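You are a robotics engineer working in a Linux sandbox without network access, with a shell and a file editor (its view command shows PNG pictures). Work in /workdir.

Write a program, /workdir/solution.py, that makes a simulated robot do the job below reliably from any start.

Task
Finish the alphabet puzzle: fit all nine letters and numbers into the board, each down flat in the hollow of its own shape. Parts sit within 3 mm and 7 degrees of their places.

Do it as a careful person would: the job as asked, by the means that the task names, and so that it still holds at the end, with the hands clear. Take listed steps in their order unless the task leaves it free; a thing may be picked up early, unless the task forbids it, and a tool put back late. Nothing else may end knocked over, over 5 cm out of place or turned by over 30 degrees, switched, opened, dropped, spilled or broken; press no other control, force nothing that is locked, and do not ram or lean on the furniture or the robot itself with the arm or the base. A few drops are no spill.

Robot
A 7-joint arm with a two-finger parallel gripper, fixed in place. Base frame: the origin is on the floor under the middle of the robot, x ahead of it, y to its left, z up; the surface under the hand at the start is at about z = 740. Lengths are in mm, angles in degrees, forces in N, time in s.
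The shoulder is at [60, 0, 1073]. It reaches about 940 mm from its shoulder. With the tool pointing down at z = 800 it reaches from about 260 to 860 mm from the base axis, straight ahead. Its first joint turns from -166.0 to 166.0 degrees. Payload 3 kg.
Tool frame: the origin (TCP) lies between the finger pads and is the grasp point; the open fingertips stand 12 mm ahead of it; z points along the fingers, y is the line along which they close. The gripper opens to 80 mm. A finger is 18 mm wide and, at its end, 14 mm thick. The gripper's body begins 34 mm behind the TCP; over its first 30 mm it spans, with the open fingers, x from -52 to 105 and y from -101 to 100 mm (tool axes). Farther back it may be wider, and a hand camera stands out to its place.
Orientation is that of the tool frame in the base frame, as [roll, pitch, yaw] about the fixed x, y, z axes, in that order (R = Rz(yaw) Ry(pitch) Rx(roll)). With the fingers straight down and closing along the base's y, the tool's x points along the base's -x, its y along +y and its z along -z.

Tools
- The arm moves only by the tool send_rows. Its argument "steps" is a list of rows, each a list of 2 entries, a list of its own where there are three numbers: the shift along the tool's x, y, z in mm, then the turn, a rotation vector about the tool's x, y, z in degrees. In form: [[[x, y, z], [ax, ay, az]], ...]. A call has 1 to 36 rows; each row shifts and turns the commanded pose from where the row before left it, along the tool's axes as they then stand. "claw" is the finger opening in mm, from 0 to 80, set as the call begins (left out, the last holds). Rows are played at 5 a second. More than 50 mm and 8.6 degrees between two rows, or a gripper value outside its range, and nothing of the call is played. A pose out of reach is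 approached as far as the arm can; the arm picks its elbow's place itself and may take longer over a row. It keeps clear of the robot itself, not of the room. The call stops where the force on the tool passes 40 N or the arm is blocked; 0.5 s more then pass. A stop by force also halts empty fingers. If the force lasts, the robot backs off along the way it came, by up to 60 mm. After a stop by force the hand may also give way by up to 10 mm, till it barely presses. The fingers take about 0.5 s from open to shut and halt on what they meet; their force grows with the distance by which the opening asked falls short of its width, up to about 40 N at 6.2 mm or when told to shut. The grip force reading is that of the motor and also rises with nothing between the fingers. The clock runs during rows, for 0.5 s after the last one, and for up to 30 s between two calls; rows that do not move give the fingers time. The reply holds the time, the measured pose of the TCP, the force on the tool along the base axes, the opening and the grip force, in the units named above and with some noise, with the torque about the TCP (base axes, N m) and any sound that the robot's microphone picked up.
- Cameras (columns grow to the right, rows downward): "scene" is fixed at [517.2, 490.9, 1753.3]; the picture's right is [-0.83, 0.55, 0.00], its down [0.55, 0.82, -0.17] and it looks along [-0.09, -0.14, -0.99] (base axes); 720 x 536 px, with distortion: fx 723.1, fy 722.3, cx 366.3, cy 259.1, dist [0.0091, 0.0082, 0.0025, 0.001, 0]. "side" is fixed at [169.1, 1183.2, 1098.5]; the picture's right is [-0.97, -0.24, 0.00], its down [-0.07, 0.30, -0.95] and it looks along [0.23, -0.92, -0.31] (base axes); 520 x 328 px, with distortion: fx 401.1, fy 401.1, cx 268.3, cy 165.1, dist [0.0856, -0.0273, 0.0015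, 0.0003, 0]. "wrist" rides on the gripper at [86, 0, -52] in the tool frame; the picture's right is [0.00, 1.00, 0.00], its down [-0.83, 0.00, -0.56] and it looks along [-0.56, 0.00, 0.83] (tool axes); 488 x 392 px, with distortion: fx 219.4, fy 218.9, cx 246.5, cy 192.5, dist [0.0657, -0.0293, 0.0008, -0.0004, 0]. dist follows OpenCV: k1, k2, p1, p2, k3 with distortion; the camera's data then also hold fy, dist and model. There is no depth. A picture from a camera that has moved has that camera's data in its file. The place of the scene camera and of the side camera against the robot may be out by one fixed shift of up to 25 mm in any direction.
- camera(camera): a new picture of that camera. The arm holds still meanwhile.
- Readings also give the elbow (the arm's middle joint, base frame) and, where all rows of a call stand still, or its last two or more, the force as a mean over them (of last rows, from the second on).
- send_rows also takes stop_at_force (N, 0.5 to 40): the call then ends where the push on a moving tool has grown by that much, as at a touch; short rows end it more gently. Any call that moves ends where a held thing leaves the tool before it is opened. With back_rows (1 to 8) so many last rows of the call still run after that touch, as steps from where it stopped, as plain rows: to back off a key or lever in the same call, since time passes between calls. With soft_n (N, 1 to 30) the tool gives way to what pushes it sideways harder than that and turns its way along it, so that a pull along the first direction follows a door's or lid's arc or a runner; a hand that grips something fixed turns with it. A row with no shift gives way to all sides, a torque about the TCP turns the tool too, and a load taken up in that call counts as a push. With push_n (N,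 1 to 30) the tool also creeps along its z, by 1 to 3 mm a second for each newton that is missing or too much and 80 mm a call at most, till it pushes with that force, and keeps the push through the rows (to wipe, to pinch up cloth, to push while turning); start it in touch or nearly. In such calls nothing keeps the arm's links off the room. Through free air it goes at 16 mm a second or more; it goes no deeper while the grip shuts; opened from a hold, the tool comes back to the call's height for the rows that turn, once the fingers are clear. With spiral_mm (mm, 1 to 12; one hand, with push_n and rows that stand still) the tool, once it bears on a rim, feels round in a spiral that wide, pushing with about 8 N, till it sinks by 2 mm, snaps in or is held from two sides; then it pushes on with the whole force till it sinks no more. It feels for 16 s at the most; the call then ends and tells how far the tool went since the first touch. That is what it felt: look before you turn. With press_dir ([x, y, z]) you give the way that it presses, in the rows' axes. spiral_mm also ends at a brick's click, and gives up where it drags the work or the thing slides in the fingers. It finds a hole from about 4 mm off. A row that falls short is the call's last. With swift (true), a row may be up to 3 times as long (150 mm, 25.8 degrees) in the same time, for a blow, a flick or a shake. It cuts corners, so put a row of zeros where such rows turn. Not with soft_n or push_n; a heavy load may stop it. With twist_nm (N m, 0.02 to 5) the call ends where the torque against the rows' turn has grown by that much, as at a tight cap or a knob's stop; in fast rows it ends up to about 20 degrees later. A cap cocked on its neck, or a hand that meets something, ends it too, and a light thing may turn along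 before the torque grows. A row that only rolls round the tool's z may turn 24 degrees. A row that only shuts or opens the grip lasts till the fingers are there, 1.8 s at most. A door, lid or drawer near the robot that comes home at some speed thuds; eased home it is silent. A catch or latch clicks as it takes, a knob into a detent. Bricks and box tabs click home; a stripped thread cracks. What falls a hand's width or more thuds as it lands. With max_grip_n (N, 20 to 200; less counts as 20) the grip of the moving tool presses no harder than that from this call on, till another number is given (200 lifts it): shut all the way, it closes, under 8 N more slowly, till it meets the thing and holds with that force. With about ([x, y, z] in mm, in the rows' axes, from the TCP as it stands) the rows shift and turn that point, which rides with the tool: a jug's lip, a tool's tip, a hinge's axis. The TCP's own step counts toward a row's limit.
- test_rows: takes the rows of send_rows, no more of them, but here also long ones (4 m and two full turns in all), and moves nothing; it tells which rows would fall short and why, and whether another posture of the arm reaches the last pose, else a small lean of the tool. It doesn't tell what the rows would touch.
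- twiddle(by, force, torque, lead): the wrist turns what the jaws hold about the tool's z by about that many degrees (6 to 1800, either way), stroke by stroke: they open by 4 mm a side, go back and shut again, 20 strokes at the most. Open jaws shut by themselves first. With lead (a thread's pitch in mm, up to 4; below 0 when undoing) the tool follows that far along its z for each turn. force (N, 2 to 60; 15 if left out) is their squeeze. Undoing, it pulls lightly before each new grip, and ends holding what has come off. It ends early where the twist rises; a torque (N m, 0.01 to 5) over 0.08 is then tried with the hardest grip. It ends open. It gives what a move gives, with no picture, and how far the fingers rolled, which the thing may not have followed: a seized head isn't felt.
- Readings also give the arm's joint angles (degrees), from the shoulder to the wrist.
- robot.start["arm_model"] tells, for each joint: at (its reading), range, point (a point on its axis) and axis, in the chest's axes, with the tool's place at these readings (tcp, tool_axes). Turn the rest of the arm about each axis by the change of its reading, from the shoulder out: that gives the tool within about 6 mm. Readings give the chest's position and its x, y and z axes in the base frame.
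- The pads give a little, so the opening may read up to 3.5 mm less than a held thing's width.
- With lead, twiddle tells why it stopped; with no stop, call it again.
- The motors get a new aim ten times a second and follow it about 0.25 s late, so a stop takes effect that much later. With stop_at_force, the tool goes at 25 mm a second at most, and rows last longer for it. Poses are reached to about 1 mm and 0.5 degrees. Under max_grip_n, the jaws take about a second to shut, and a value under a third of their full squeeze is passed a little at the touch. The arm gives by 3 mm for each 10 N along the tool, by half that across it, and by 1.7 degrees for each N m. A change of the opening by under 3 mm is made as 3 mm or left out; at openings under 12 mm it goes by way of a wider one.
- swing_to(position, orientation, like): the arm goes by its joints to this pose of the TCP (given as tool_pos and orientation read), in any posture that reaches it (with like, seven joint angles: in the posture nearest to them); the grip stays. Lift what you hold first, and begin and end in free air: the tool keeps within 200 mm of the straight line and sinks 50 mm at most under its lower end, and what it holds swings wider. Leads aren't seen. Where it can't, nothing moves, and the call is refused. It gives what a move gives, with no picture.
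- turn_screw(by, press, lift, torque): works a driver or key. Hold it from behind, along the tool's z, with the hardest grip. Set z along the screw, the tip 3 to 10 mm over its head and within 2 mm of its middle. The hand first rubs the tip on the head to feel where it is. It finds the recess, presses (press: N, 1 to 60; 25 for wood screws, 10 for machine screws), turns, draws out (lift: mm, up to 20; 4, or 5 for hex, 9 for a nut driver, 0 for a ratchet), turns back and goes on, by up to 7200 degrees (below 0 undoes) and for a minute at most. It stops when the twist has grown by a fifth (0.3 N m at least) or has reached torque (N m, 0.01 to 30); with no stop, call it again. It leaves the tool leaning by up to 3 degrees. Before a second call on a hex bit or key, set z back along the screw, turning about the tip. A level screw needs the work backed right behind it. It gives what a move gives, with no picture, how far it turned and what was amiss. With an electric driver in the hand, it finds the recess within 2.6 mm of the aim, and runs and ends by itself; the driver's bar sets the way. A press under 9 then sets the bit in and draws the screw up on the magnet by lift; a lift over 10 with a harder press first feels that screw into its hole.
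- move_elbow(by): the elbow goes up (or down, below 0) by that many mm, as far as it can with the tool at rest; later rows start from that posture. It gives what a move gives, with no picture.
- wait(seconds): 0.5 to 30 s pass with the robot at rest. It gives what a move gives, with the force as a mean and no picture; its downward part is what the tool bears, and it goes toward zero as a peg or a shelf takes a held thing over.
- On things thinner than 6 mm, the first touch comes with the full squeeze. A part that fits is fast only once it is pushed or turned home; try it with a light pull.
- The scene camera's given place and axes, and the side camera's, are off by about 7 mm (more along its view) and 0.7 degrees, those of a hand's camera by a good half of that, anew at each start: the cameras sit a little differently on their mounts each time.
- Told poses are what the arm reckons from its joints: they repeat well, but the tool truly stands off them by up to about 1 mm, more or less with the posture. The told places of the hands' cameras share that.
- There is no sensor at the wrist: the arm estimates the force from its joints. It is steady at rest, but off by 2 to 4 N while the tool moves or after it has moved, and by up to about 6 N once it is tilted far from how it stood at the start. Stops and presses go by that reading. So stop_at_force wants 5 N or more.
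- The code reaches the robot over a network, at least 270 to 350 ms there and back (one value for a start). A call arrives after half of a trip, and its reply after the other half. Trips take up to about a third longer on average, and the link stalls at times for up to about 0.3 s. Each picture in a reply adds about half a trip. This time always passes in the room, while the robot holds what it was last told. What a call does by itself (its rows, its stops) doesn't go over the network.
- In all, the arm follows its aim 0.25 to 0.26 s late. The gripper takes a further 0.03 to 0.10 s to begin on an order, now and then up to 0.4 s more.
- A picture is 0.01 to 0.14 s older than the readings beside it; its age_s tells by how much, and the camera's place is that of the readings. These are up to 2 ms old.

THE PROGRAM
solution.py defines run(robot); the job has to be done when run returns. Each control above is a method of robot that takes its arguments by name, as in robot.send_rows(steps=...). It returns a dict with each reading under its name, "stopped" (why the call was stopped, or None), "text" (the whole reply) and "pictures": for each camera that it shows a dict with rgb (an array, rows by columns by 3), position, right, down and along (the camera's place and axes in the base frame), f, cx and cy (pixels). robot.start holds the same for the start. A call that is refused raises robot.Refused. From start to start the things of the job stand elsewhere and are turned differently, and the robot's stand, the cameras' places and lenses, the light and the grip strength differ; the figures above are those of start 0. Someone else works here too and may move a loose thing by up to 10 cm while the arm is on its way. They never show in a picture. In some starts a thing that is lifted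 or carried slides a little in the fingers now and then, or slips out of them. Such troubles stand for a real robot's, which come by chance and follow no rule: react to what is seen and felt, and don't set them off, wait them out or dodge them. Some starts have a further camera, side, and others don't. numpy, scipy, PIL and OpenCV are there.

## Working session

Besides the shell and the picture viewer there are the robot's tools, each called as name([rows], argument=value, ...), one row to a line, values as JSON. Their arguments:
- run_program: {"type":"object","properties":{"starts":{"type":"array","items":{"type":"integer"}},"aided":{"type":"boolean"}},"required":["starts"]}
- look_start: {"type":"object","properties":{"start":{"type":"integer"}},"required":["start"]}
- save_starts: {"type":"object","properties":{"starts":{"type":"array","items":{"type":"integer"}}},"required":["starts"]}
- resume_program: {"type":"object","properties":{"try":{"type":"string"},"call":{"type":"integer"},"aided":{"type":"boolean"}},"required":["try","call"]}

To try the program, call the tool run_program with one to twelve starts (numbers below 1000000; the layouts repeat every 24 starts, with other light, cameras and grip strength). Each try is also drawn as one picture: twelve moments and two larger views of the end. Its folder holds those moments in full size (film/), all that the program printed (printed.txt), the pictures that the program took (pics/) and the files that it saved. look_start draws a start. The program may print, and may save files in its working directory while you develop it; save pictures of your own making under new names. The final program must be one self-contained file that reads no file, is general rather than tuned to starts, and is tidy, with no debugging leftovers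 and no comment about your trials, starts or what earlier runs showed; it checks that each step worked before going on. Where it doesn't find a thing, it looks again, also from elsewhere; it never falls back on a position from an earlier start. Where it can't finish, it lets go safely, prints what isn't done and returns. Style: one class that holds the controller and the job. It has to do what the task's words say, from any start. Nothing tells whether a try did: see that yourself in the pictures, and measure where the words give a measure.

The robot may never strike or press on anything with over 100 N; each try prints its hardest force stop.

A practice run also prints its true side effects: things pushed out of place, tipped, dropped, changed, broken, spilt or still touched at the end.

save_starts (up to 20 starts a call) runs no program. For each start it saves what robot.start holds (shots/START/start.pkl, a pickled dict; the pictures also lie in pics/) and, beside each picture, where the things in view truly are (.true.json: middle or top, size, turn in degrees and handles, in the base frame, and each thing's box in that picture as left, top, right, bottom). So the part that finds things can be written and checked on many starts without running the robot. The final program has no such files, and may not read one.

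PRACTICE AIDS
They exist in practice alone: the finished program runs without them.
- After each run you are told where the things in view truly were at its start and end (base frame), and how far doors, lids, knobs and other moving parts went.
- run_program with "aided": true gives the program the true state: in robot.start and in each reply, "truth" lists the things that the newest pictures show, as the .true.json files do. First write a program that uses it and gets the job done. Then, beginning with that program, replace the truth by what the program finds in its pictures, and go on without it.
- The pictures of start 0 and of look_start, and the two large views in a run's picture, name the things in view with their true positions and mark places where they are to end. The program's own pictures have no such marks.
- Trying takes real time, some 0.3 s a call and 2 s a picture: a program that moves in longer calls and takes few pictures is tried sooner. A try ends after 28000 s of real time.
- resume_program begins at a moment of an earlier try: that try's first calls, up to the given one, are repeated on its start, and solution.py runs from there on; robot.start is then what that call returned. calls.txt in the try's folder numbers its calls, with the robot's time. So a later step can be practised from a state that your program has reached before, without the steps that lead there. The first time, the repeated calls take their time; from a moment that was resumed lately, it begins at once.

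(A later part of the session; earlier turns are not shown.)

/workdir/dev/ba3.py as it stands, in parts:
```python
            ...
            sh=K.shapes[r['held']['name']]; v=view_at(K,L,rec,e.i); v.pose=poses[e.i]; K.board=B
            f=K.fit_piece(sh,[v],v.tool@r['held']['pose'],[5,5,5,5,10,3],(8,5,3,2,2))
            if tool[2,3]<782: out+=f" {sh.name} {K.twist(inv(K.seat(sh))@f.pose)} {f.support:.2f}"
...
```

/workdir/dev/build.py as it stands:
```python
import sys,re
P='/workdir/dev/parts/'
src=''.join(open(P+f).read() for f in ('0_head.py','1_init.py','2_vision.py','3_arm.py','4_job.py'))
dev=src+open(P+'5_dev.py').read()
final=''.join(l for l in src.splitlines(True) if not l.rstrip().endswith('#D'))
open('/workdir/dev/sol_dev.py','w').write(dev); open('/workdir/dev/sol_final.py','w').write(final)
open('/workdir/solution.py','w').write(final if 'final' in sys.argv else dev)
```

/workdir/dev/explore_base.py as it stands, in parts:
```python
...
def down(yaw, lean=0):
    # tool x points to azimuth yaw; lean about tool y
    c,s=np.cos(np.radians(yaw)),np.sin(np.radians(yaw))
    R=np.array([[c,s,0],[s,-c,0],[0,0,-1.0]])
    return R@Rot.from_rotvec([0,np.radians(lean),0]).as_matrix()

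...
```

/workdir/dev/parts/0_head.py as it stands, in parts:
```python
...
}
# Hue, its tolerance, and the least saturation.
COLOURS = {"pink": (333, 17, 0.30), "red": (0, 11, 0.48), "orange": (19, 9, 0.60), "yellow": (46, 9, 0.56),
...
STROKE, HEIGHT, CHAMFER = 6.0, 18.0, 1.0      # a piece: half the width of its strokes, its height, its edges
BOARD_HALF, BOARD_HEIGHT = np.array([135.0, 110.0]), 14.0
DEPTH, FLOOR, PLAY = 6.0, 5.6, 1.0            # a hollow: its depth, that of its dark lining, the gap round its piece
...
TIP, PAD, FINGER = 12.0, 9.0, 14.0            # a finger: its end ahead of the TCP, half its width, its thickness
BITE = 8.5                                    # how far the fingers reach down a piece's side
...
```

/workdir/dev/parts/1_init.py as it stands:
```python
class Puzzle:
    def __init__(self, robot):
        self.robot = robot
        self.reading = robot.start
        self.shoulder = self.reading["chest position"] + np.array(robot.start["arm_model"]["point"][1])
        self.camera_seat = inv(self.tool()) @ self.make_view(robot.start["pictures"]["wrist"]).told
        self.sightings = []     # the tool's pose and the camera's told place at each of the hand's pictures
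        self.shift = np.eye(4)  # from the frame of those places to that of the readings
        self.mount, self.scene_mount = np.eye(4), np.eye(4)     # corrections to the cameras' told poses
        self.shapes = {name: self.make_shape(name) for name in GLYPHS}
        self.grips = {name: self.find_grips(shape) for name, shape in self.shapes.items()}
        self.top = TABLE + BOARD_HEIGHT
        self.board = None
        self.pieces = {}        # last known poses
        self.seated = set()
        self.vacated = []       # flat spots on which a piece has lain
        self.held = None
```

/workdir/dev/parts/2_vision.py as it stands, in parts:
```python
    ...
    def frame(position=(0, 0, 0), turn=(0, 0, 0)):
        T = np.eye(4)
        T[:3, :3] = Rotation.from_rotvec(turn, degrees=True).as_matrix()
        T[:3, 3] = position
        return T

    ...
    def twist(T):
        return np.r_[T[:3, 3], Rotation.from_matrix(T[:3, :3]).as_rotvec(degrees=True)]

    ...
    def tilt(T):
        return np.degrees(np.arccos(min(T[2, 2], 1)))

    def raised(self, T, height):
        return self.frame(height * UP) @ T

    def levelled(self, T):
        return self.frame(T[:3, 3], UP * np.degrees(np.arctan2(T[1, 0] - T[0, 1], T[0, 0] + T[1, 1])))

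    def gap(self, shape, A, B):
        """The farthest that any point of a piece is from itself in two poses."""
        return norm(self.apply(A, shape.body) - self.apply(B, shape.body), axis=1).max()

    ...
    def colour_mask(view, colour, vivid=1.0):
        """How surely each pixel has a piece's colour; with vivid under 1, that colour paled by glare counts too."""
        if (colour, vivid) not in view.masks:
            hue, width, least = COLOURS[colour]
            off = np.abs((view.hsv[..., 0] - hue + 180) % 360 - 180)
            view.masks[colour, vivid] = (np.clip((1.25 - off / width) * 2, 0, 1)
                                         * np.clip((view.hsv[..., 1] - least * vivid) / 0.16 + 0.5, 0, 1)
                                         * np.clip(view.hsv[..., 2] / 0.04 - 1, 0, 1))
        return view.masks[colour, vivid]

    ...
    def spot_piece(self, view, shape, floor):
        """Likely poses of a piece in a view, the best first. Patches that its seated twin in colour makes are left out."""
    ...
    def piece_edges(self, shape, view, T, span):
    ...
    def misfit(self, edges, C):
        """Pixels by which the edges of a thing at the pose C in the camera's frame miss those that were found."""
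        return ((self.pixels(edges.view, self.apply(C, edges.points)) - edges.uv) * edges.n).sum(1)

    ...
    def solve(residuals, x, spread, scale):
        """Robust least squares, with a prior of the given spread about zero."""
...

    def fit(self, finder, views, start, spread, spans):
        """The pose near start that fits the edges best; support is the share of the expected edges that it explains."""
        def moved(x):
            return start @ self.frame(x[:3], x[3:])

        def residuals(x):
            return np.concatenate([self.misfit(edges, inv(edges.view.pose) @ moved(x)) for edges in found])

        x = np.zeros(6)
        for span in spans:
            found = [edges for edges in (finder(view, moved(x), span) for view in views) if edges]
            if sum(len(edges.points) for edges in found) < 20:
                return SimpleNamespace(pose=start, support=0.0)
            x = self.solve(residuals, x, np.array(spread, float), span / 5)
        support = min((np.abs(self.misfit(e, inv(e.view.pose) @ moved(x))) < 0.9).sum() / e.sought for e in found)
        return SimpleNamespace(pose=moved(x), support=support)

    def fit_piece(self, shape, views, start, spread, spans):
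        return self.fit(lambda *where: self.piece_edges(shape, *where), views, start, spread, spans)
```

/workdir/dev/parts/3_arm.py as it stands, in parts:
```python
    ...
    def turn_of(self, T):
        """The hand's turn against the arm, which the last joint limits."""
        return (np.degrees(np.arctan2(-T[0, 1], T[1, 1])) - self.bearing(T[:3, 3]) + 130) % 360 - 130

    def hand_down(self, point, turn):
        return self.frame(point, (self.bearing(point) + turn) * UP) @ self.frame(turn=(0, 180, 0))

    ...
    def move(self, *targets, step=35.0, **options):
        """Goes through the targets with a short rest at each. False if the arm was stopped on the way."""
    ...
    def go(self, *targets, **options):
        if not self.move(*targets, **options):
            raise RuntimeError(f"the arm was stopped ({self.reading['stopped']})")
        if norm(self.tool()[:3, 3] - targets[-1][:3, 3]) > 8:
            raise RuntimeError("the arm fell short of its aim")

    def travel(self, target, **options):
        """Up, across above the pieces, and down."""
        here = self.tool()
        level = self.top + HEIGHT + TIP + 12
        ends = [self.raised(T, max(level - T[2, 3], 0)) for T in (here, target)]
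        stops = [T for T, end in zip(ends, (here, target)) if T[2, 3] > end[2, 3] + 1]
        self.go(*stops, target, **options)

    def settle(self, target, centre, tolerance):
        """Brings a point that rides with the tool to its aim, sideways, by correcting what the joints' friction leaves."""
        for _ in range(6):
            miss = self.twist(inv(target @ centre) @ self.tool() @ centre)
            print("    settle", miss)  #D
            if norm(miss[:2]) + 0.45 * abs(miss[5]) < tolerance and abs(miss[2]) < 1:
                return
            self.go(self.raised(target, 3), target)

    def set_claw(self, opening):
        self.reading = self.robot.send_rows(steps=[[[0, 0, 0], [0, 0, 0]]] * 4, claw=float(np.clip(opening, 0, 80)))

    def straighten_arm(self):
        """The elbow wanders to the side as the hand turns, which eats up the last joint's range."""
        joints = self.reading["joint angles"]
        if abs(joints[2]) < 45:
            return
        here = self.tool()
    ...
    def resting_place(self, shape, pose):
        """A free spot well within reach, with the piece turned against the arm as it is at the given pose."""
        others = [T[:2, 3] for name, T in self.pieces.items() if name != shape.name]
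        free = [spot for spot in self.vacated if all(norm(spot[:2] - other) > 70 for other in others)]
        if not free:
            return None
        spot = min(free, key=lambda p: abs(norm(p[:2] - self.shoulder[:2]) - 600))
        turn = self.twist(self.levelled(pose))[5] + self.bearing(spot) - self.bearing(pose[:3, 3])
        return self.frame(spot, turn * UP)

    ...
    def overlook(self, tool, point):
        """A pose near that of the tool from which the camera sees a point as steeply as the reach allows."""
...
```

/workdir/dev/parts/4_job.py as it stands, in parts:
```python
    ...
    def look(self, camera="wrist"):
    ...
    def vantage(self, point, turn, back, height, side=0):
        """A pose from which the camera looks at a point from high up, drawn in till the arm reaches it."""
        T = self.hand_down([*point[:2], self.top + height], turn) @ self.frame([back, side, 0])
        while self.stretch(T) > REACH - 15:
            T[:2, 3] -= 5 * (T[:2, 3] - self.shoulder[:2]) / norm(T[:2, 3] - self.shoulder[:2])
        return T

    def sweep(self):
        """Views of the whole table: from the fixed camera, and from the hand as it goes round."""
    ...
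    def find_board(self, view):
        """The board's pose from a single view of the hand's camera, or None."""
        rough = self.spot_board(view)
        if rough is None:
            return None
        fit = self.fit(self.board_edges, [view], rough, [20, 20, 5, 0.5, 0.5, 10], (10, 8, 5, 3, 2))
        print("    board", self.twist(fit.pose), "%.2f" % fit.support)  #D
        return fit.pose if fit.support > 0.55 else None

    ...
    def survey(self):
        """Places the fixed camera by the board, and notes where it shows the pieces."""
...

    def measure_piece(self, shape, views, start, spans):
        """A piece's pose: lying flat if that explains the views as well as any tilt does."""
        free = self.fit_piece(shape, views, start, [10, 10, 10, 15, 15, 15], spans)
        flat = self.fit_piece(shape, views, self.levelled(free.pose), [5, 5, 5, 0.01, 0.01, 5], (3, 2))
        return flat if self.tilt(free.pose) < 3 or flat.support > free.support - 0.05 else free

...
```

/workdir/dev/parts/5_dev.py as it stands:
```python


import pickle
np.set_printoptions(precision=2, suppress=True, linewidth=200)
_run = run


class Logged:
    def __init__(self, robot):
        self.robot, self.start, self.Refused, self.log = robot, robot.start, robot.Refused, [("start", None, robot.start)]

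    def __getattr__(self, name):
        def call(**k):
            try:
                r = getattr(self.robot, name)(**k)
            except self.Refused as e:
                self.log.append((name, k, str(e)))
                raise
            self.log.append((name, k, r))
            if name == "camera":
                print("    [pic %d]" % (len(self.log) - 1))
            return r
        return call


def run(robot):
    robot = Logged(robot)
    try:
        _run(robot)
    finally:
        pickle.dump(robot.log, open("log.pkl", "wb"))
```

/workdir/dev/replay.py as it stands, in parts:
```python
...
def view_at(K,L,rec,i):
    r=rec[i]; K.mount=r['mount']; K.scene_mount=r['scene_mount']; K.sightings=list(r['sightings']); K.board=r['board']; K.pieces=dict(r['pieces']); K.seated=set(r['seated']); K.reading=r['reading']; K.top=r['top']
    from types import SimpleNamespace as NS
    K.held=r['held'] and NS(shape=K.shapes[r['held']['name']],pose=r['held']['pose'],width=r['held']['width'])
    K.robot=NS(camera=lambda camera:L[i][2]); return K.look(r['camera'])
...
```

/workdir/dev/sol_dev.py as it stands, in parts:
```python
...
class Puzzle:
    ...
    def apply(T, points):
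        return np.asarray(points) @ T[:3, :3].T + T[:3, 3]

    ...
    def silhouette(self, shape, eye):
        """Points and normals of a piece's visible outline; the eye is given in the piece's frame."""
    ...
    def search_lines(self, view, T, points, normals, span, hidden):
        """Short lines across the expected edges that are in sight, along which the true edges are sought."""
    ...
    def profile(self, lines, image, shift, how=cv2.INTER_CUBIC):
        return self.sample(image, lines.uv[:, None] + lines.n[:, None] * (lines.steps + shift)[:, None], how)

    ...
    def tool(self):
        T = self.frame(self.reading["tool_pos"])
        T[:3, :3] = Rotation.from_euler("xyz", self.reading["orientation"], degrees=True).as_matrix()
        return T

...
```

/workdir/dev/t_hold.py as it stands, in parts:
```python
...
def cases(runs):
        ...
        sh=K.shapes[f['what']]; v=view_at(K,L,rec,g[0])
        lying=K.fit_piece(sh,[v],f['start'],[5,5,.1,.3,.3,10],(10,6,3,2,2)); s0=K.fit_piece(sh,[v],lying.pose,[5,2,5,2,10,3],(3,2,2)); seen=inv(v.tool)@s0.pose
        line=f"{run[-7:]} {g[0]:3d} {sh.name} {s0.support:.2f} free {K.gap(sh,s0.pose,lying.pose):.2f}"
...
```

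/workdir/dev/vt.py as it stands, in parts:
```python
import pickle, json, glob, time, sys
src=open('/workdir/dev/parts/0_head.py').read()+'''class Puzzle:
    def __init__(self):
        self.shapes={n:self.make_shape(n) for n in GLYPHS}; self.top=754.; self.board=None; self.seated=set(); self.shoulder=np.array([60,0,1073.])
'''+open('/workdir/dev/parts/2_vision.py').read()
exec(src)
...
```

```bash
cd /workdir/dev; cat > an_col.py <<'E'
from t_hold import *
for run,K,L,rec,g,f in cases(sys.argv[1:]):
    if f['what'] not in 'baB3': continue
    sh=K.shapes[f['what']]; v=view_at(K,L,rec,g[0]); P=inv(v.tool)@f['pose']
    for i in (g[0],g[-1]):
        v=view_at(K,L,rec,i); T=v.tool@P
        pts,n=K.silhouette(sh,K.apply(inv(T),v.pose[:3,3])); k=pts[:,2]<2
        ln=K.search_lines(v,T,pts[k],n[k],0,v.fingers)
        if ln is None: continue
        o=[np.percentile(K.profile(ln,v.hsv,s,cv2.INTER_NEAREST)[:,0],[10,50,90],axis=0).T for s in (-2.5,3)]
        print(run[-7:],sh.name,i,'in S',o[0][1],'V',o[0][2],' out H',o[1][0].round(),'S',o[1][1],'V',o[1][2])
E
python an_col.py 008_start0 008_start5 008_start7 008_start10
```

```text
_start0 b 22 in S [0.58 0.69 0.79] V [0.26 0.33 0.46]  out H [195. 225. 334.] S [0.04 0.07 0.15] V [0.15 0.23 0.39]
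_start0 b 28 in S [0.75 0.86 0.91] V [0.24 0.32 0.35]  out H [13. 19. 29.] S [0.4  0.77 0.95] V [0.04 0.05 0.24]
_start0 a 40 in S [0.66 0.76 0.8 ] V [0.29 0.52 0.67]  out H [210. 299. 342.] S [0.02 0.05 0.09] V [0.35 0.39 0.44]
_start0 a 46 in S [0.79 0.86 0.87] V [0.59 0.64 0.68]  out H [ 4. 11. 28.] S [0.54 0.89 0.98] V [0.03 0.06 0.39]
_start0 B 80 in S [0.75 0.91 0.95] V [0.49 0.61 0.65]  out H [ 44.  52. 115.] S [0.07 0.2  0.42] V [0.25 0.32 0.37]
_start0 B 86 in S [0.86 0.91 0.94] V [0.3  0.32 0.34]  out H [21. 27. 32.] S [0.68 0.86 0.96] V [0.02 0.03 0.14]
_start0 3 165 in S [0.65 0.78 0.8 ] V [0.38 0.51 0.58]  out H [208. 225. 242.] S [0.04 0.06 0.12] V [0.29 0.38 0.41]
_start0 3 171 in S [0.81 0.86 0.87] V [0.42 0.68 0.78]  out H [ 6. 12. 27.] S [0.53 0.94 1.  ] V [0.04 0.07 0.34]
_start5 b 22 in S [0.57 0.7  0.75] V [0.29 0.39 0.49]  out H [212. 222. 265.] S [0.07 0.11 0.15] V [0.2  0.29 0.38]
_start5 b 28 in S [0.74 0.85 0.9 ] V [0.28 0.37 0.39]  out H [17. 20. 27.] S [0.33 0.5  0.88] V [0.07 0.09 0.15]
_start5 a 42 in S [0.59 0.68 0.72] V [0.31 0.39 0.44]  out H [217. 243. 274.] S [0.09 0.11 0.17] V [0.25 0.29 0.39]
_start5 a 48 in S [0.76 0.82 0.83] V [0.49 0.52 0.54]  out H [ 5.  6. 23.] S [0.52 0.81 0.83] V [0.42 0.5  0.52]
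_start5 B 79 in S [0.64 0.72 0.76] V [0.36 0.4  0.44]  out H [161. 167. 190.] S [0.07 0.08 0.11] V [0.25 0.28 0.31]
_start5 B 85 in S [0.82 0.87 0.89] V [0.44 0.47 0.52]  out H [26. 29. 32.] S [0.54 0.79 0.95] V [0.05 0.09 0.26]
_start5 3 155 in S [0.6  0.67 0.7 ] V [0.36 0.45 0.48]  out H [214. 217. 220.] S [0.16 0.19 0.2 ] V [0.29 0.44 0.47]
_start5 3 161 in S [0.75 0.78 0.81] V [0.45 0.52 0.55]  out H [17. 20. 27.] S [0.44 0.75 0.85] V [0.07 0.09 0.44]
_start7 b 22 in S [0.59 0.71 0.77] V [0.27 0.34 0.45]  out H [169. 192. 199.] S [0.03 0.09 0.12] V [0.17 0.23 0.32]
_start7 b 28 in S [0.76 0.85 0.9 ] V [0.25 0.35 0.38]  out H [13. 22. 33.] S [0.29 0.62 0.99] V [0.04 0.07 0.22]
_start7 a 46 in S [0.59 0.7  0.73] V [0.27 0.32 0.39]  out H [201. 212. 234.] S [0.05 0.1  0.14] V [0.22 0.25 0.31]
_start7 a 52 in S [0.75 0.81 0.82] V [0.43 0.47 0.49]  out H [ 8. 19. 29.] S [0.52 0.83 0.96] V [0.04 0.07 0.33]
_start7 B 85 in S [0.64 0.75 0.76] V [0.31 0.33 0.35]  out H [139. 149. 164.] S [0.1  0.11 0.12] V [0.22 0.26 0.28]
_start7 B 91 in S [0.85 0.89 0.9 ] V [0.45 0.46 0.49]  out H [22. 28. 34.] S [0.7 0.9 1. ] V [0.03 0.07 0.2 ]
_start7 3 168 in S [0.58 0.69 0.72] V [0.29 0.37 0.4 ]  out H [196. 198. 202.] S [0.14 0.15 0.17] V [0.19 0.38 0.4 ]
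_start7 3 174 in S [0.78 0.8  0.83] V [0.43 0.48 0.51]  out H [11. 19. 29.] S [0.55 0.82 0.98] V [0.03 0.06 0.26]
start10 b 22 in S [0.6  0.72 0.77] V [0.37 0.47 0.63]  out H [215. 226. 266.] S [0.08 0.13 0.18] V [0.25 0.35 0.44]
start10 b 28 in S [0.71 0.83 0.88] V [0.38 0.48 0.51]  out H [14. 19. 27.] S [0.13 0.29 0.58] V [0.11 0.21 0.29]
start10 a 56 in S [0.61 0.69 0.73] V [0.34 0.42 0.49]  out H [218. 233. 260.] S [0.11 0.13 0.18] V [0.28 0.33 0.43]
start10 a 62 in S [0.74 0.81 0.82] V [0.5  0.56 0.59]  out H [ 1. 15. 25.] S [0.46 0.85 0.99] V [0.04 0.08 0.37]
start10 B 98 in S [0.62 0.72 0.76] V [0.26 0.27 0.33]  out H [177. 199. 205.] S [0.08 0.14 0.19] V [0.17 0.23 0.29]
start10 B 104 in S [0.76 0.84 0.87] V [0.48 0.51 0.57]  out H [22. 27. 32.] S [0.46 0.96 0.99] V [0.05 0.06 0.25]
start10 3 171 in S [0.61 0.72 0.73] V [0.37 0.47 0.52]  out H [216. 222. 230.] S [0.16 0.2  0.23] V [0.31 0.41 0.44]
start10 3 177 in S [0.75 0.79 0.81] V [0.46 0.59 0.62]  out H [ 7. 12. 26.] S [0.47 0.87 0.98] V [0.06 0.08 0.34]
start10 b 221 in S [0.33 0.42 0.78] V [0.35 0.57 0.63]  out H [ 26.  30. 231.] S [0.38 0.42 0.73] V [0.54 0.6  0.67]
start10 b 227 in S [0.78 0.82 0.85] V [0.43 0.51 0.62]  out H [12. 20. 27.] S [0.55 0.8  0.92] V [0.04 0.08 0.27]
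```

```bash
cd /workdir/dev; python - <<'E'
p='parts/0_head.py'; s=open(p).read()
a=s.index('# Hue, its'); b=s.index('GAMMA =')
s=s[:a]+'''# Hue, its tolerance, the least saturation and the least brightness.
COLOURS = {"pink": (333, 17, 0.30, 0.10), "red": (0, 11, 0.48, 0.15), "orange": (19, 9, 0.60, 0.15),
           "yellow": (46, 9, 0.56, 0.15), "green": (125, 40, 0.25, 0.06), "blue": (226, 14, 0.50, 0.06),
           "purple": (275, 26, 0.28, 0.06)}
'''+s[b:]
s=s.replace('UP = np','''# Shifts from a hollow's middle at which a piece is offered to it, one after the other.
OFFERS = ((0, 0), (0, 0), (0, -0.8), (0.8, 0), (0, 0.8), (-0.8, 0), (1, -1), (-1, -1), (-1, 1), (1, 1))
UP = np''')
open(p,'w').write(s)

p='parts/2_vision.py'; s=open(p).read()
s=s.replace('hue, width, least = COLOURS[colour]','hue, width, saturation, value = COLOURS[colour]')
s=s.replace('- least * vivid) / 0.16','- saturation * vivid) / 0.16')
s=s.replace('np.clip(view.hsv[..., 2] / 0.04 - 1, 0, 1))','np.clip(1.5 * view.hsv[..., 2] / value / (3.5 - 2.5 * vivid) - 1, 0, 1))')
a=s.index('    def fit(self')
s=s[:a]+'''    def fit(self, finder, views, start, spread, spans):
        """The pose near start that fits the edges best.

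        Its support is the share of the expected edges that it explains; its gain, in pixels, tells how much better
        than start it explains them.
        """
        def moved(x):
            return start @ self.frame(x[:3], x[3:])

        def misfits(x):
            return [self.misfit(edges, inv(edges.view.pose) @ moved(x)) for edges in found]

        x = np.zeros(6)
        for span in spans:
            found = [edges for edges in (finder(view, moved(x), span) for view in views) if edges]
            if sum(len(edges.points) for edges in found) < 20:
                return SimpleNamespace(pose=start, support=0.0, gain=0.0)
            x = self.solve(lambda x: np.concatenate(misfits(x)), x, np.array(spread, float), span / 5)
        support = min((np.abs(r) < 0.9).sum() / edges.sought for r, edges in zip(misfits(x), found))
        before, after = (np.minimum(np.concatenate(misfits(y)) ** 2, 2.25).mean() for y in (np.zeros(6), x))
        return SimpleNamespace(pose=moved(x), support=support, gain=np.sqrt(max(before - after, 0)))

    def fit_piece(self, shape, views, start, spread):
        """Tries ever wider searches, and trusts a wider one, which may catch other edges, only if it does better."""
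        best = None
        for spans in ((3, 2, 2), (6, 4, 3, 2, 2), (14, 10, 6, 3, 2, 2)):
            fit = self.fit(lambda *where: self.piece_edges(shape, *where), views, start, spread, spans)
            if best is None or fit.support > best.support + 0.02:
                best = fit
            if best.support > 0.9:
                break
        return best
'''
open(p,'w').write(s)

p='parts/1_init.py'; s=open(p).read()
s=s.replace("        self.seated = set()\n","        self.seated, self.handled = set(), set()\n")
open(p,'w').write(s)

p='parts/3_arm.py'; s=open(p).read()
a=s.index('    def travel('); b=s.index('    def set_claw')
s=s[:a]+'''    def travel(self, target, **options):
        """Up, across above the pieces, and down."""
        here = self.tool()
        level = self.top + HEIGHT + TIP + 12
        ends = [self.raised(T, max(level - T[2, 3], 0)) for T in (here, target)]
        stops = [T for T, end in zip(ends, (here, target)) if T[2, 3] > end[2, 3] + 1]
        self.go(*stops, target, **options)

    def rise(self, height):
        """Straight up, to that height over the board."""
        here = self.tool()
        self.move(self.raised(here, max(self.top + height - here[2, 3], 0)), step=15)

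    def settle(self, goal):
        """Brings the held piece to a pose by damped corrections, since the joints' friction makes full ones overshoot."""
        for _ in range(6):
            miss = self.twist(inv(goal) @ self.tool() @ self.held.pose)
            print("    settle", miss)  #D
            if norm(miss[:2]) + 0.45 * abs(miss[5]) < 0.45 and abs(miss[2]) < 1:
                return
            left = miss * (0.4 if norm(miss[:3]) < 1.5 else 0)
            aim = goal @ self.frame(left[:3], left[3:]) @ inv(self.held.pose)
            self.go(self.raised(aim, 3), aim)

'''+s[b:]
s=s.replace('''        """A free spot well within reach, with the piece turned against the arm as it is at the given pose."""
''','''        """A free spot well within reach, with the piece turned against the arm as it is at the given pose, or None."""
''')
open(p,'w').write(s)

p='parts/4_job.py'; s=open(p).read()
a=s.index('    def measure_piece')
s=s[:a]+'''    def measure_piece(self, shape, views, start):
        """A piece's pose: lying flat if that explains the views as well as any tilt does."""
        free = self.fit_piece(shape, views, start, [10, 10, 10, 15, 15, 15])
        flat = self.fit_piece(shape, views, self.levelled(free.pose), [5, 5, 5, 0.01, 0.01, 5])
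        return flat if self.tilt(free.pose) < 3 or flat.support > free.support - 0.05 else free

    def locate(self, shape, view):
        """Measures a piece in a view of the hand's camera, near its last known pose or wherever else it shows."""
        fits = [self.measure_piece(shape, [view], self.pieces[shape.name])] if shape.name in self.pieces else []
        for floor in (self.top - 10, self.top + 4):
            if all(fit.support < 0.8 for fit in fits):
                fits += [self.measure_piece(shape, [view], start) for start in self.spot_piece(view, shape, floor)[:5]]
        best = max(fits, key=lambda fit: fit.support, default=None)
        print("    locate", shape.name, ["%.2f" % f.support for f in fits], best and self.twist(best.pose))  #D
        if best is None or best.support < 0.6:
            return False
        self.pieces[shape.name] = best.pose
        return True

    def search(self, shape):
        """Looks for a piece round its last known place, then all over the table; notes its neighbours, too."""
        def views():
            if last is not None:
                for turn in (self.turn_of(self.tool()), 90, 170):
                    self.travel(self.vantage(last[:3, 3], turn, 20, 170))
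                    yield self.look()
            yield from self.sweep()

        last = self.pieces.pop(shape.name, None)
        self.rise(80)
        for view in views():
            for rough in self.spot_piece(view, shape, self.top - 5)[:2]:
                self.travel(self.vantage(rough[:3, 3], self.turn_of(self.tool()), -20, 85))
                close = self.look()
                if self.locate(shape, close):
                    for name in self.shapes.keys() - self.seated - {shape.name}:
                        self.locate(self.shapes[name], close)
                    return
        raise RuntimeError("it was not found")

    def refit_board(self, view, leeway):
        """Corrects the board's pose by about the leeway at most; False if it does not show there."""
        start = self.levelled(self.board)
        start[2, 3] = self.top
        fit = self.fit(self.board_edges, [view], start, [leeway, leeway, 0.2, 0.01, 0.01, leeway / 4], (5, 3, 2, 2))
        print("    board change", self.twist(inv(self.board) @ fit.pose), "%.2f" % fit.support)  #D
        if fit.support > 0.55:
            self.move_board(fit.pose)
        return fit.support > 0.55

    def refind_board(self):
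        for turn in (self.turn_of(self.tool()), 90, 0):
            self.travel(self.vantage(self.board[:3, 3], turn, 50, 130))
            pose = self.find_board(self.look())
            if pose is not None:
                return self.move_board(pose)
        raise RuntimeError("the board is not where it was")

    def move_board(self, pose):
        for name in self.seated:
            self.pieces[name] = pose @ inv(self.board) @ self.pieces[name]
        self.board = pose

    def holding(self):
        return self.held is not None and self.reading["grip_width"] > self.held.width - 10

    def check_hold(self, view):
        """Measures the piece between the fingers anew, and takes its new pose if it has slid."""
        held = self.held
        if not self.holding():
            raise RuntimeError("it slipped out of the fingers")
        fit = self.fit_piece(held.shape, [view], view.tool @ held.seen, [5, 2, 5, 3, 10, 5])
        seen = inv(view.tool) @ fit.pose
        print("    hold change", self.twist(inv(held.seen) @ seen), "%.2f" % fit.support, "gap %.2f gain %.2f" % (self.gap(held.shape, seen, held.seen), fit.gain), self.reading["grip_width"])  #D
        if fit.support < 0.55:
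            raise RuntimeError("it does not sit in the fingers as it should")
        if fit.gain > 0.45:
            held.pose, held.seen = seen @ inv(held.seen) @ held.pose, seen

    def is_seated(self, shape, views):
        seat = self.seat(shape)
        fit = self.fit_piece(shape, views, seat, [1, 1, 3, 3, 3, 2])
        print("    seated?", shape.name, self.twist(inv(seat) @ fit.pose), "%.2f" % fit.support, "gap %.2f" % self.gap(shape, fit.pose, seat))  #D
        if fit.support > 0.55:
            self.pieces[shape.name] = fit.pose
        return fit.support > 0.55 and self.gap(shape, fit.pose, seat) < 3

    def inspect(self):
        """Looks at the board from two sides to see which pieces are down in their hollows."""
        views = []
        self.rise(80)
        for turn in (90, -80):
            self.travel(self.vantage(self.board[:3, 3], turn, 60, 110))
            views.append(self.look())
        if not self.refit_board(views[-1], 1):
            self.refind_board()
        self.seated = {name for name in self.handled if self.is_seated(self.shapes[name], views)}

    # ---- The job ----

    def approach(self, shape):
        """Brings the open fingers just over a piece that is still where it was measured, and returns the plan."""
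        name = shape.name
        for _ in range(4):
            plan, before = self.plan(shape), self.pieces[name]
            self.travel(self.overlook(before @ plan.tool, self.apply(before, HEIGHT * UP)), claw=plan.width + 8)
            above = self.look()
            if not self.locate(shape, above):
                self.search(shape)
                continue
            if norm(self.pieces[name][:2, 3] - before[:2, 3]) > 15:
                continue
            for _ in range(3):
                plan, before = self.plan(shape), self.pieces[name]
                print("    plan", plan.direct, plan.info)  #D
                self.travel(self.raised(before @ plan.tool, BITE + 7), claw=plan.width + 8)
                fit = self.measure_piece(shape, [above, self.look()], before)
                print("    two views", self.twist(inv(before) @ fit.pose), "%.2f" % fit.support)  #D
                if fit.support < 0.55:
                    break
                self.pieces[name] = fit.pose
                if self.gap(shape, fit.pose, before) < 3:
                    return plan
        raise RuntimeError("it could not be measured")

    def pick(self, shape, plan):
        pose = self.pieces[shape.name]
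        if not self.move(pose @ plan.tool, step=3, stop_at_force=8):
            if self.tool()[2, 3] - (pose @ plan.tool)[2, 3] > BITE - 3:
                raise RuntimeError("the fingers met something on their way down")
            self.go(self.raised(self.tool(), 1))
        print("    at grasp", self.twist(inv(pose @ plan.tool) @ self.tool()))  #D
        self.set_claw(0)
        print("    closed", self.reading["grip_width"], plan.width, self.reading["grasp_force"])  #D
        if not -5 < self.reading["grip_width"] - plan.width < 2.5:
            raise RuntimeError("the fingers did not close on it as planned")
        view = self.look()
        on_tray = self.tilt(pose) < 1 and pose[2, 3] < self.top - 8
        lying = self.fit_piece(shape, [view], pose, [5, 5, 0.1, 0.3, 0.3, 10] if on_tray else [5, 5, 1, 3, 3, 10])
        seen = self.fit_piece(shape, [view], lying.pose, [5, 2, 5, 3, 10, 5])
        print("    in hand", self.twist(inv(pose) @ lying.pose), "%.2f" % lying.support, "free", self.twist(inv(lying.pose) @ seen.pose), "%.2f" % seen.support)  #D
        if seen.support < 0.55:
            raise RuntimeError("it does not sit in the fingers as it should")
        self.held = SimpleNamespace(shape=shape, width=self.reading["grip_width"], seen=inv(view.tool) @ seen.pose,
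                                    pose=inv(view.tool) @ (lying if seen.gain < 0.45 else seen).pose)
        if on_tray:
            self.vacated.append(pose[:3, 3])
        self.go(self.raised(self.tool(), max(self.top + HEIGHT + 5 - pose[2, 3], 15)), step=10)

    def let_go(self):
        self.pieces[self.held.shape.name] = self.tool() @ self.held.pose
        self.held = None
        self.set_claw(self.reading["grip_width"] + 8)
        self.go(self.raised(self.tool(), 28), step=10)

    def set_down(self, goal=None):
        """Lowers the held piece, at the goal if there is one, till it touches something, and lets go."""
        if goal is not None:
            self.travel(self.raised(goal, self.top + HEIGHT + 5 - goal[2, 3]) @ inv(self.held.pose))
        height = (self.tool() @ self.held.pose)[2, 3] - (self.top - BOARD_HEIGHT)
        self.move(self.raised(self.tool(), -height - 3), step=1.5, stop_at_force=6)
        self.let_go()

    def insert(self, shape):
        held = self.held
        for _ in range(3):
            self.travel(self.overlook(self.seat(shape) @ inv(held.pose), self.apply(self.board, shape.cell[:3, 3])))
            view = self.look()
            self.check_hold(view)
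            if self.refit_board(view, 3):
                break
            self.refind_board()
        self.go(self.raised(self.seat(shape), DEPTH + HEIGHT + 3) @ inv(held.pose))
        for offer in OFFERS:
            self.go(self.raised(self.seat(shape), DEPTH + 3) @ inv(held.pose), step=4, stop_at_force=10)
            view = self.look()
            self.check_hold(view)
            self.refit_board(view, 0.5)
            goal = self.seat(shape) @ self.frame([*offer, 0])
            self.settle(self.raised(goal, DEPTH + 3))
            self.move(self.raised(goal, -2) @ inv(held.pose), step=1, stop_at_force=6)
            print("    INSERT", offer, self.twist(inv(self.seat(shape)) @ self.tool() @ held.pose), self.reading["contact_force"])  #D
            if (self.tool() @ held.pose)[2, 3] - goal[2, 3] < 2.5:
                return self.let_go()
        raise RuntimeError("it did not go into its hollow")

    def transfer(self, shape):
        """Takes a piece from wherever it lies to its hollow."""
        name = shape.name
        if name in self.handled and name in self.pieces and self.gap(shape, self.pieces[name], self.seat(shape)) < 40:
            self.inspect()
            if name in self.seated:
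                return
        if name in self.handled or name not in self.pieces:
            self.search(shape)
        self.handled.add(name)
        for _ in range(3):
            self.straighten_arm()
            plan = self.approach(shape)
            self.pick(shape, plan)
            if plan.direct:
                break
            self.set_down(plan.goal)
        else:
            raise RuntimeError("no grip suits its hollow")
        self.insert(shape)
        if not self.is_seated(shape, [self.look()]):
            raise RuntimeError("it does not lie flat in its hollow")
        self.seated.add(name)

    def recover(self):
        """Sets down what the hand still holds, at a free spot if it gets there, and lifts the hand clear."""
        for carry in (True, False):
            try:
                if self.holding():
                    self.set_down(self.resting_place(self.held.shape, self.tool() @ self.held.pose) if carry else None)
            except RuntimeError as trouble:
                print(f"While setting down: {trouble}")
        if self.held:
            self.pieces[self.held.shape.name] = self.tool() @ self.held.pose
            self.held = None
        if self.reading["grasp_force"] > 5 and self.reading["grip_width"] > 5:
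            self.set_claw(self.reading["grip_width"] + 8)
        self.rise(80)

    def persist(self, label, step, *args):
        """Tries a step up to three times; False if it never worked."""
        for _ in range(3):
            print("  piece", label, "t", self.reading["clock"], self.reading["joint angles"])  #D
            try:
                step(*args)
                return True
            except (RuntimeError, self.robot.Refused) as trouble:
                print(f"{label}: {trouble}")
                self.recover()
        return False

    def run(self):
        if self.persist("Board", self.calibrate):
            self.survey()
            for _ in range(3):
                for name in sorted(self.shapes, key=lambda name: name in self.pieces):
                    if name not in self.seated:
                        self.persist(f"Piece {name}", self.transfer, self.shapes[name])
                if self.persist("Last look", self.inspect) and len(self.seated) == len(self.shapes):
                    break
        self.rise(200)
        missing = [name for name in self.shapes if name not in self.seated]
        print("Not in their hollows: " + ", ".join(missing) if missing else "All nine pieces lie in their hollows.")


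def run(robot):
    Puzzle(robot).run()
'''
s=s.replace("T = self.hand_down([*point[:2], self.top + height], turn) @","T = self.hand_down([*point[:2], self.top + height], np.clip(turn, -85, 185)) @")
s=s.replace("[20, 20, 5, 0.5, 0.5, 10], (10, 8, 5, 3, 2))","[20, 20, 5, 0.5, 0.5, 10], (10, 8, 5, 3, 2))")
open(p,'w').write(s)
E
sed -i 's/,(10,6,3,2,2))/)/g; s/,(3,2,2))/)/g' t_hold.py v2.py; sed -i 's/,(8,5,3,2,2))/)/' ba3.py; python build.py; time python t_hold.py 008_start10 008_start7
```

```text
start10  22 b 0.99 free 0.50 |  25 0.95 gap 0.25 rms 0.31 0.29 d 0.12 |  28 0.95 gap 0.21 rms 0.27 0.25 d 0.11
start10  56 a 0.99 free 0.62 |  59 1.00 gap 0.18 rms 0.19 0.17 d 0.08 |  62 0.93 gap 0.36 rms 0.34 0.31 d 0.15
start10  80 c 0.96 free 0.24 |  83 0.84 gap 0.64 rms 0.38 0.30 d 0.24 |  86 0.87 gap 0.35 rms 0.47 0.43 d 0.19
start10  98 B 0.90 free 0.15 | 101 0.99 gap 0.81 rms 0.36 0.22 d 0.29 | 104 0.93 gap 0.60 rms 0.37 0.28 d 0.24
start10 120 2 0.88 free 0.13 | 123 0.91 gap 0.48 rms 0.32 0.23 d 0.22 | 126 0.82 gap 0.30 rms 0.45 0.36 d 0.27
start10 148 1 0.94 free 0.55 | 151 0.88 gap 0.27 rms 0.29 0.28 d 0.09 | 154 0.94 gap 0.45 rms 0.38 0.35 d 0.16
start10 171 3 0.98 free 0.55 | 174 1.00 gap 0.19 rms 0.17 0.14 d 0.09 | 177 0.98 gap 0.44 rms 0.24 0.22 d 0.09
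start10 190 C 0.93 free 0.41 | 193 0.92 gap 4.53 rms 1.37 0.33 d 1.33 | 196 0.79 gap 4.63 rms 1.39 0.35 d 1.34
start10 221 b 0.96 free 1.03 | 224 0.99 gap 0.48 rms 0.38 0.16 d 0.34 | 227 0.97 gap 0.36 rms 0.37 0.25 d 0.28
_start7  22 b 0.97 free 0.30 |  25 0.97 gap 0.32 rms 0.24 0.22 d 0.11 |  28 0.92 gap 0.24 rms 0.34 0.34 d 0.03
_start7  46 a 0.97 free 0.53 |  49 1.00 gap 0.33 rms 0.20 0.19 d 0.07 |  52 0.91 gap 0.42 rms 0.37 0.34 d 0.16
_start7  66 c 0.93 free 0.40 |  69 0.91 gap 0.30 rms 0.28 0.28 d 0.04 |  72 0.86 gap 0.23 rms 0.38 0.35 d 0.16
_start7  85 B 0.94 free 0.08 |  88 1.00 gap 0.15 rms 0.18 0.16 d 0.07 |  91 0.99 gap 0.25 rms 0.19 0.18 d 0.08
_start7 103 2 1.00 free 0.39 | 106 0.96 gap 3.50 rms 1.11 0.32 d 1.06 | 109 0.96 gap 4.15 rms 1.14 0.33 d 1.09
_start7 125 A 0.96 free 0.80 | 128 0.99 gap 0.20 rms 0.22 0.19 d 0.10 | 131 0.99 gap 0.12 rms 0.19 0.18 d 0.06
_start7 149 1 0.97 free 0.38 | 152 0.99 gap 0.58 rms 0.27 0.24 d 0.12 | 155 0.98 gap 0.61 rms 0.30 0.27 d 0.13
_start7 168 3 0.89 free 0.33 | 171 1.00 gap 0.45 rms 0.31 0.17 d 0.26 | 174 0.99 gap 0.56 rms 0.38 0.18 d 0.34
_start7 190 C 0.81 free 0.34 | 193 0.98 gap 0.24 rms 0.24 0.22 d 0.10 | 196 0.95 gap 0.30 rms 0.34 0.32 d 0.11
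support [0.79 0.83 0.92 0.96] gap [0.25 0.35 0.48 0.6 ] free [0.3  0.4  0.55 1.03]
real	0m4.289s
user	0m4.342s
sys	0m0.160s
```

```bash
cd /workdir/dev; sed 's/seen=inv(v.tool)@s0.pose/seen=inv(v.tool)@lying.pose/' t_hold.py > t_hold2.py; python t_hold2.py 008_start0 008_start5 008_start10 008_start7
```

```text
_start0  22 b 0.89 free 0.52 |  25 0.99 gap 0.25 rms 0.21 0.17 d 0.12 |  28 0.89 gap 0.33 rms 0.35 0.34 d 0.10
_start0  40 a 0.94 free 0.46 |  43 0.99 gap 0.21 rms 0.21 0.18 d 0.12 |  46 0.99 gap 0.48 rms 0.27 0.22 d 0.15
_start0  59 c 0.95 free 0.67 |  62 0.83 gap 1.85 rms 0.83 0.43 d 0.72 |  65 0.82 gap 1.99 rms 0.87 0.37 d 0.78
_start0  80 B 0.96 free 0.45 |  83 0.99 gap 0.33 rms 0.27 0.25 d 0.10 |  86 0.98 gap 0.33 rms 0.24 0.22 d 0.10
_start0 104 2 0.98 free 0.43 | 107 0.88 gap 0.38 rms 0.31 0.28 d 0.12 | 110 0.85 gap 0.11 rms 0.21 0.20 d 0.07
_start0 128 A 0.85 free 0.68 | 131 0.99 gap 0.65 rms 0.25 0.21 d 0.13 | 134 0.96 gap 0.61 rms 0.32 0.29 d 0.12
_start0 146 1 0.97 free 0.39 | 149 0.95 gap 0.70 rms 0.35 0.28 d 0.21 | 152 0.86 gap 1.01 rms 0.34 0.24 d 0.23
_start0 165 3 1.00 free 0.44 | 168 0.99 gap 0.43 rms 0.26 0.21 d 0.15 | 171 0.98 gap 0.67 rms 0.27 0.17 d 0.20
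_start0 183 C 0.88 free 0.17 | 186 0.98 gap 0.30 rms 0.30 0.28 d 0.12 | 189 0.93 gap 0.12 rms 0.39 0.38 d 0.10
_start5  22 b 0.98 free 0.09 |  25 0.97 gap 0.09 rms 0.27 0.27 d 0.06 |  28 0.95 gap 0.32 rms 0.31 0.28 d 0.13
_start5  42 a 0.99 free 0.25 |  45 1.00 gap 3.88 rms 1.47 0.17 d 1.46 |  48 0.97 gap 3.74 rms 1.48 0.30 d 1.44
_start5  60 c 0.93 free 0.53 |  63 0.85 gap 0.33 rms 0.35 0.34 d 0.11 |  66 0.82 gap 0.36 rms 0.44 0.41 d 0.17
_start5  79 B 0.99 free 0.44 |  82 1.00 gap 0.44 rms 0.25 0.19 d 0.16 |  85 0.99 gap 0.39 rms 0.26 0.22 d 0.14
_start5  99 2 0.96 free 0.17 | 102 0.85 gap 0.36 rms 0.27 0.25 d 0.10 | 105 0.84 gap 0.46 rms 0.32 0.26 d 0.17
_start5 119 A 0.98 free 0.48 | 122 1.00 gap 0.24 rms 0.21 0.21 d 0.03 | 125 0.97 gap 0.51 rms 0.23 0.22 d 0.06
_start5 137 1 0.95 free 0.37 | 140 0.99 gap 3.19 rms 1.24 0.27 d 1.21 | 143 0.94 gap 3.09 rms 1.25 0.33 d 1.20
_start5 155 3 0.92 free 0.84 | 158 1.00 gap 0.81 rms 0.26 0.18 d 0.20 | 161 0.98 gap 0.38 rms 0.27 0.21 d 0.17
_start5 176 C 0.97 free 0.38 | 179 0.93 gap 1.00 rms 0.62 0.29 d 0.55 | 182 0.88 gap 1.14 rms 0.70 0.37 d 0.59
start10  22 b 0.99 free 0.50 |  25 0.95 gap 0.54 rms 0.32 0.29 d 0.14 |  28 0.95 gap 0.58 rms 0.28 0.25 d 0.12
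start10  56 a 0.99 free 0.62 |  59 1.00 gap 0.60 rms 0.21 0.17 d 0.12 |  62 0.93 gap 0.76 rms 0.33 0.27 d 0.19
start10  80 c 0.96 free 0.24 |  83 0.83 gap 0.44 rms 0.36 0.28 d 0.23 |  86 0.89 gap 0.29 rms 0.49 0.43 d 0.24
start10  98 B 0.90 free 0.15 | 101 0.99 gap 0.78 rms 0.36 0.23 d 0.27 | 104 0.93 gap 0.58 rms 0.36 0.28 d 0.24
start10 120 2 0.88 free 0.13 | 123 0.91 gap 0.57 rms 0.33 0.24 d 0.22 | 126 0.82 gap 0.33 rms 0.44 0.35 d 0.27
start10 148 1 0.94 free 0.55 | 151 0.88 gap 0.81 rms 0.33 0.28 d 0.17 | 154 0.93 gap 0.93 rms 0.42 0.33 d 0.25
start10 171 3 0.98 free 0.55 | 174 1.00 gap 0.38 rms 0.17 0.13 d 0.11 | 177 0.98 gap 0.17 rms 0.23 0.21 d 0.09
start10 190 C 0.93 free 0.41 | 193 0.92 gap 4.39 rms 1.36 0.33 d 1.32 | 196 0.79 gap 4.43 rms 1.38 0.35 d 1.34
start10 221 b 0.96 free 1.03 | 224 0.99 gap 0.75 rms 0.39 0.17 d 0.36 | 227 0.97 gap 0.78 rms 0.42 0.23 d 0.36
_start7  22 b 0.97 free 0.30 |  25 0.97 gap 0.47 rms 0.23 0.22 d 0.05 |  28 0.92 gap 0.13 rms 0.34 0.34 d 0.00
_start7  46 a 0.97 free 0.53 |  49 1.00 gap 0.64 rms 0.21 0.18 d 0.10 |  52 0.91 gap 0.84 rms 0.44 0.38 d 0.22
_start7  66 c 0.93 free 0.40 |  69 0.91 gap 0.47 rms 0.31 0.28 d 0.15 |  72 0.86 gap 0.56 rms 0.41 0.35 d 0.21
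_start7  85 B 0.94 free 0.08 |  88 1.00 gap 0.12 rms 0.18 0.16 d 0.08 |  91 0.99 gap 0.18 rms 0.20 0.18 d 0.08
_start7 103 2 1.00 free 0.39 | 106 0.96 gap 3.53 rms 1.11 0.32 d 1.06 | 109 0.95 gap 4.04 rms 1.14 0.35 d 1.08
_start7 125 A 0.96 free 0.80 | 128 0.99 gap 0.62 rms 0.21 0.19 d 0.08 | 131 0.99 gap 0.80 rms 0.21 0.18 d 0.10
_start7 149 1 0.97 free 0.38 | 152 0.98 gap 0.76 rms 0.31 0.25 d 0.18 | 155 0.98 gap 0.94 rms 0.33 0.27 d 0.19
_start7 168 3 0.89 free 0.33 | 171 1.00 gap 0.30 rms 0.24 0.17 d 0.17 | 174 0.99 gap 0.39 rms 0.29 0.18 d 0.24
_start7 190 C 0.81 free 0.34 | 193 0.97 gap 0.15 rms 0.22 0.21 d 0.06 | 196 0.95 gap 0.32 rms 0.34 0.32 d 0.12
support [0.79 0.83 0.91 0.96] gap [0.33 0.52 0.76 0.91] free [0.32 0.42 0.53 1.03]
```

```bash
cd /workdir/dev; python - <<'E'
p='parts/4_job.py'; s=open(p).read()
a=s.index('        fit = self.fit_piece(held.shape, [view], view.tool @ held.seen'); b=s.index('    def is_seated')
s=s[:a]+'''        fit = self.fit_piece(held.shape, [view], view.tool @ held.pose, [5, 2, 5, 3, 10, 5])
        print("    hold change", self.twist(inv(view.tool @ held.pose) @ fit.pose), "%.2f" % fit.support, "gap %.2f gain %.2f" % (self.gap(held.shape, fit.pose, view.tool @ held.pose), fit.gain), self.reading["grip_width"])  #D
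        if fit.support < 0.55:
            raise RuntimeError("it does not sit in the fingers as it should")
        if fit.gain > 0.45:
            held.pose = inv(view.tool) @ fit.pose

'''+s[b:]
a=s.index('        lying = self.fit_piece'); b=s.index('        if on_tray:')
s=s[:a]+'''        fit = self.fit_piece(shape, [view], pose, [5, 5, 0.1, 0.3, 0.3, 10] if on_tray else [5, 5, 1, 3, 3, 10])
        print("    in hand", self.twist(inv(pose) @ fit.pose), "%.2f" % fit.support)  #D
        if fit.support < 0.55:
            raise RuntimeError("it does not sit in the fingers as it should")
        self.held = SimpleNamespace(shape=shape, width=self.reading["grip_width"], pose=inv(view.tool) @ fit.pose)
'''+s[b:]
open(p,'w').write(s)
E
python build.py; python -c "import sol_dev"
cat > summ.py <<'E'
import sys,glob,re,numpy as np
for d in sorted(sum((glob.glob(f'/workdir/runs/{a}*') for a in sys.argv[1:]),[])):
    t=open(d+'/printed.txt').read().splitlines()
    ins=[l for l in t if 'INSERT' in l]; sl=[l for l in t if 'hold change' in l and float(re.search(r'gain (\S+)',l).group(1))>.45]
    def sup(key): 
        v=[float(re.search(r'\] (\d\.\d\d)',l).group(1)) for l in t if key in l]; return '%.2f'%min(v) if v else '-'
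    gaps=[float(l.split('gap')[1]) for l in t if 'seated?' in l]
    print(d[14:],'inserts',len(ins),'slides',len(sl),'min support: two',sup('two views'),'hand',sup('in hand'),'hold',sup('hold change'),'board',sup('board change'),'seat',sup('seated?'),'maxgap',max(gaps,default=0))
    for l in t:
        if not l.startswith(' ') : print('     ',l[:160])
E
```

```text
(no output)
```

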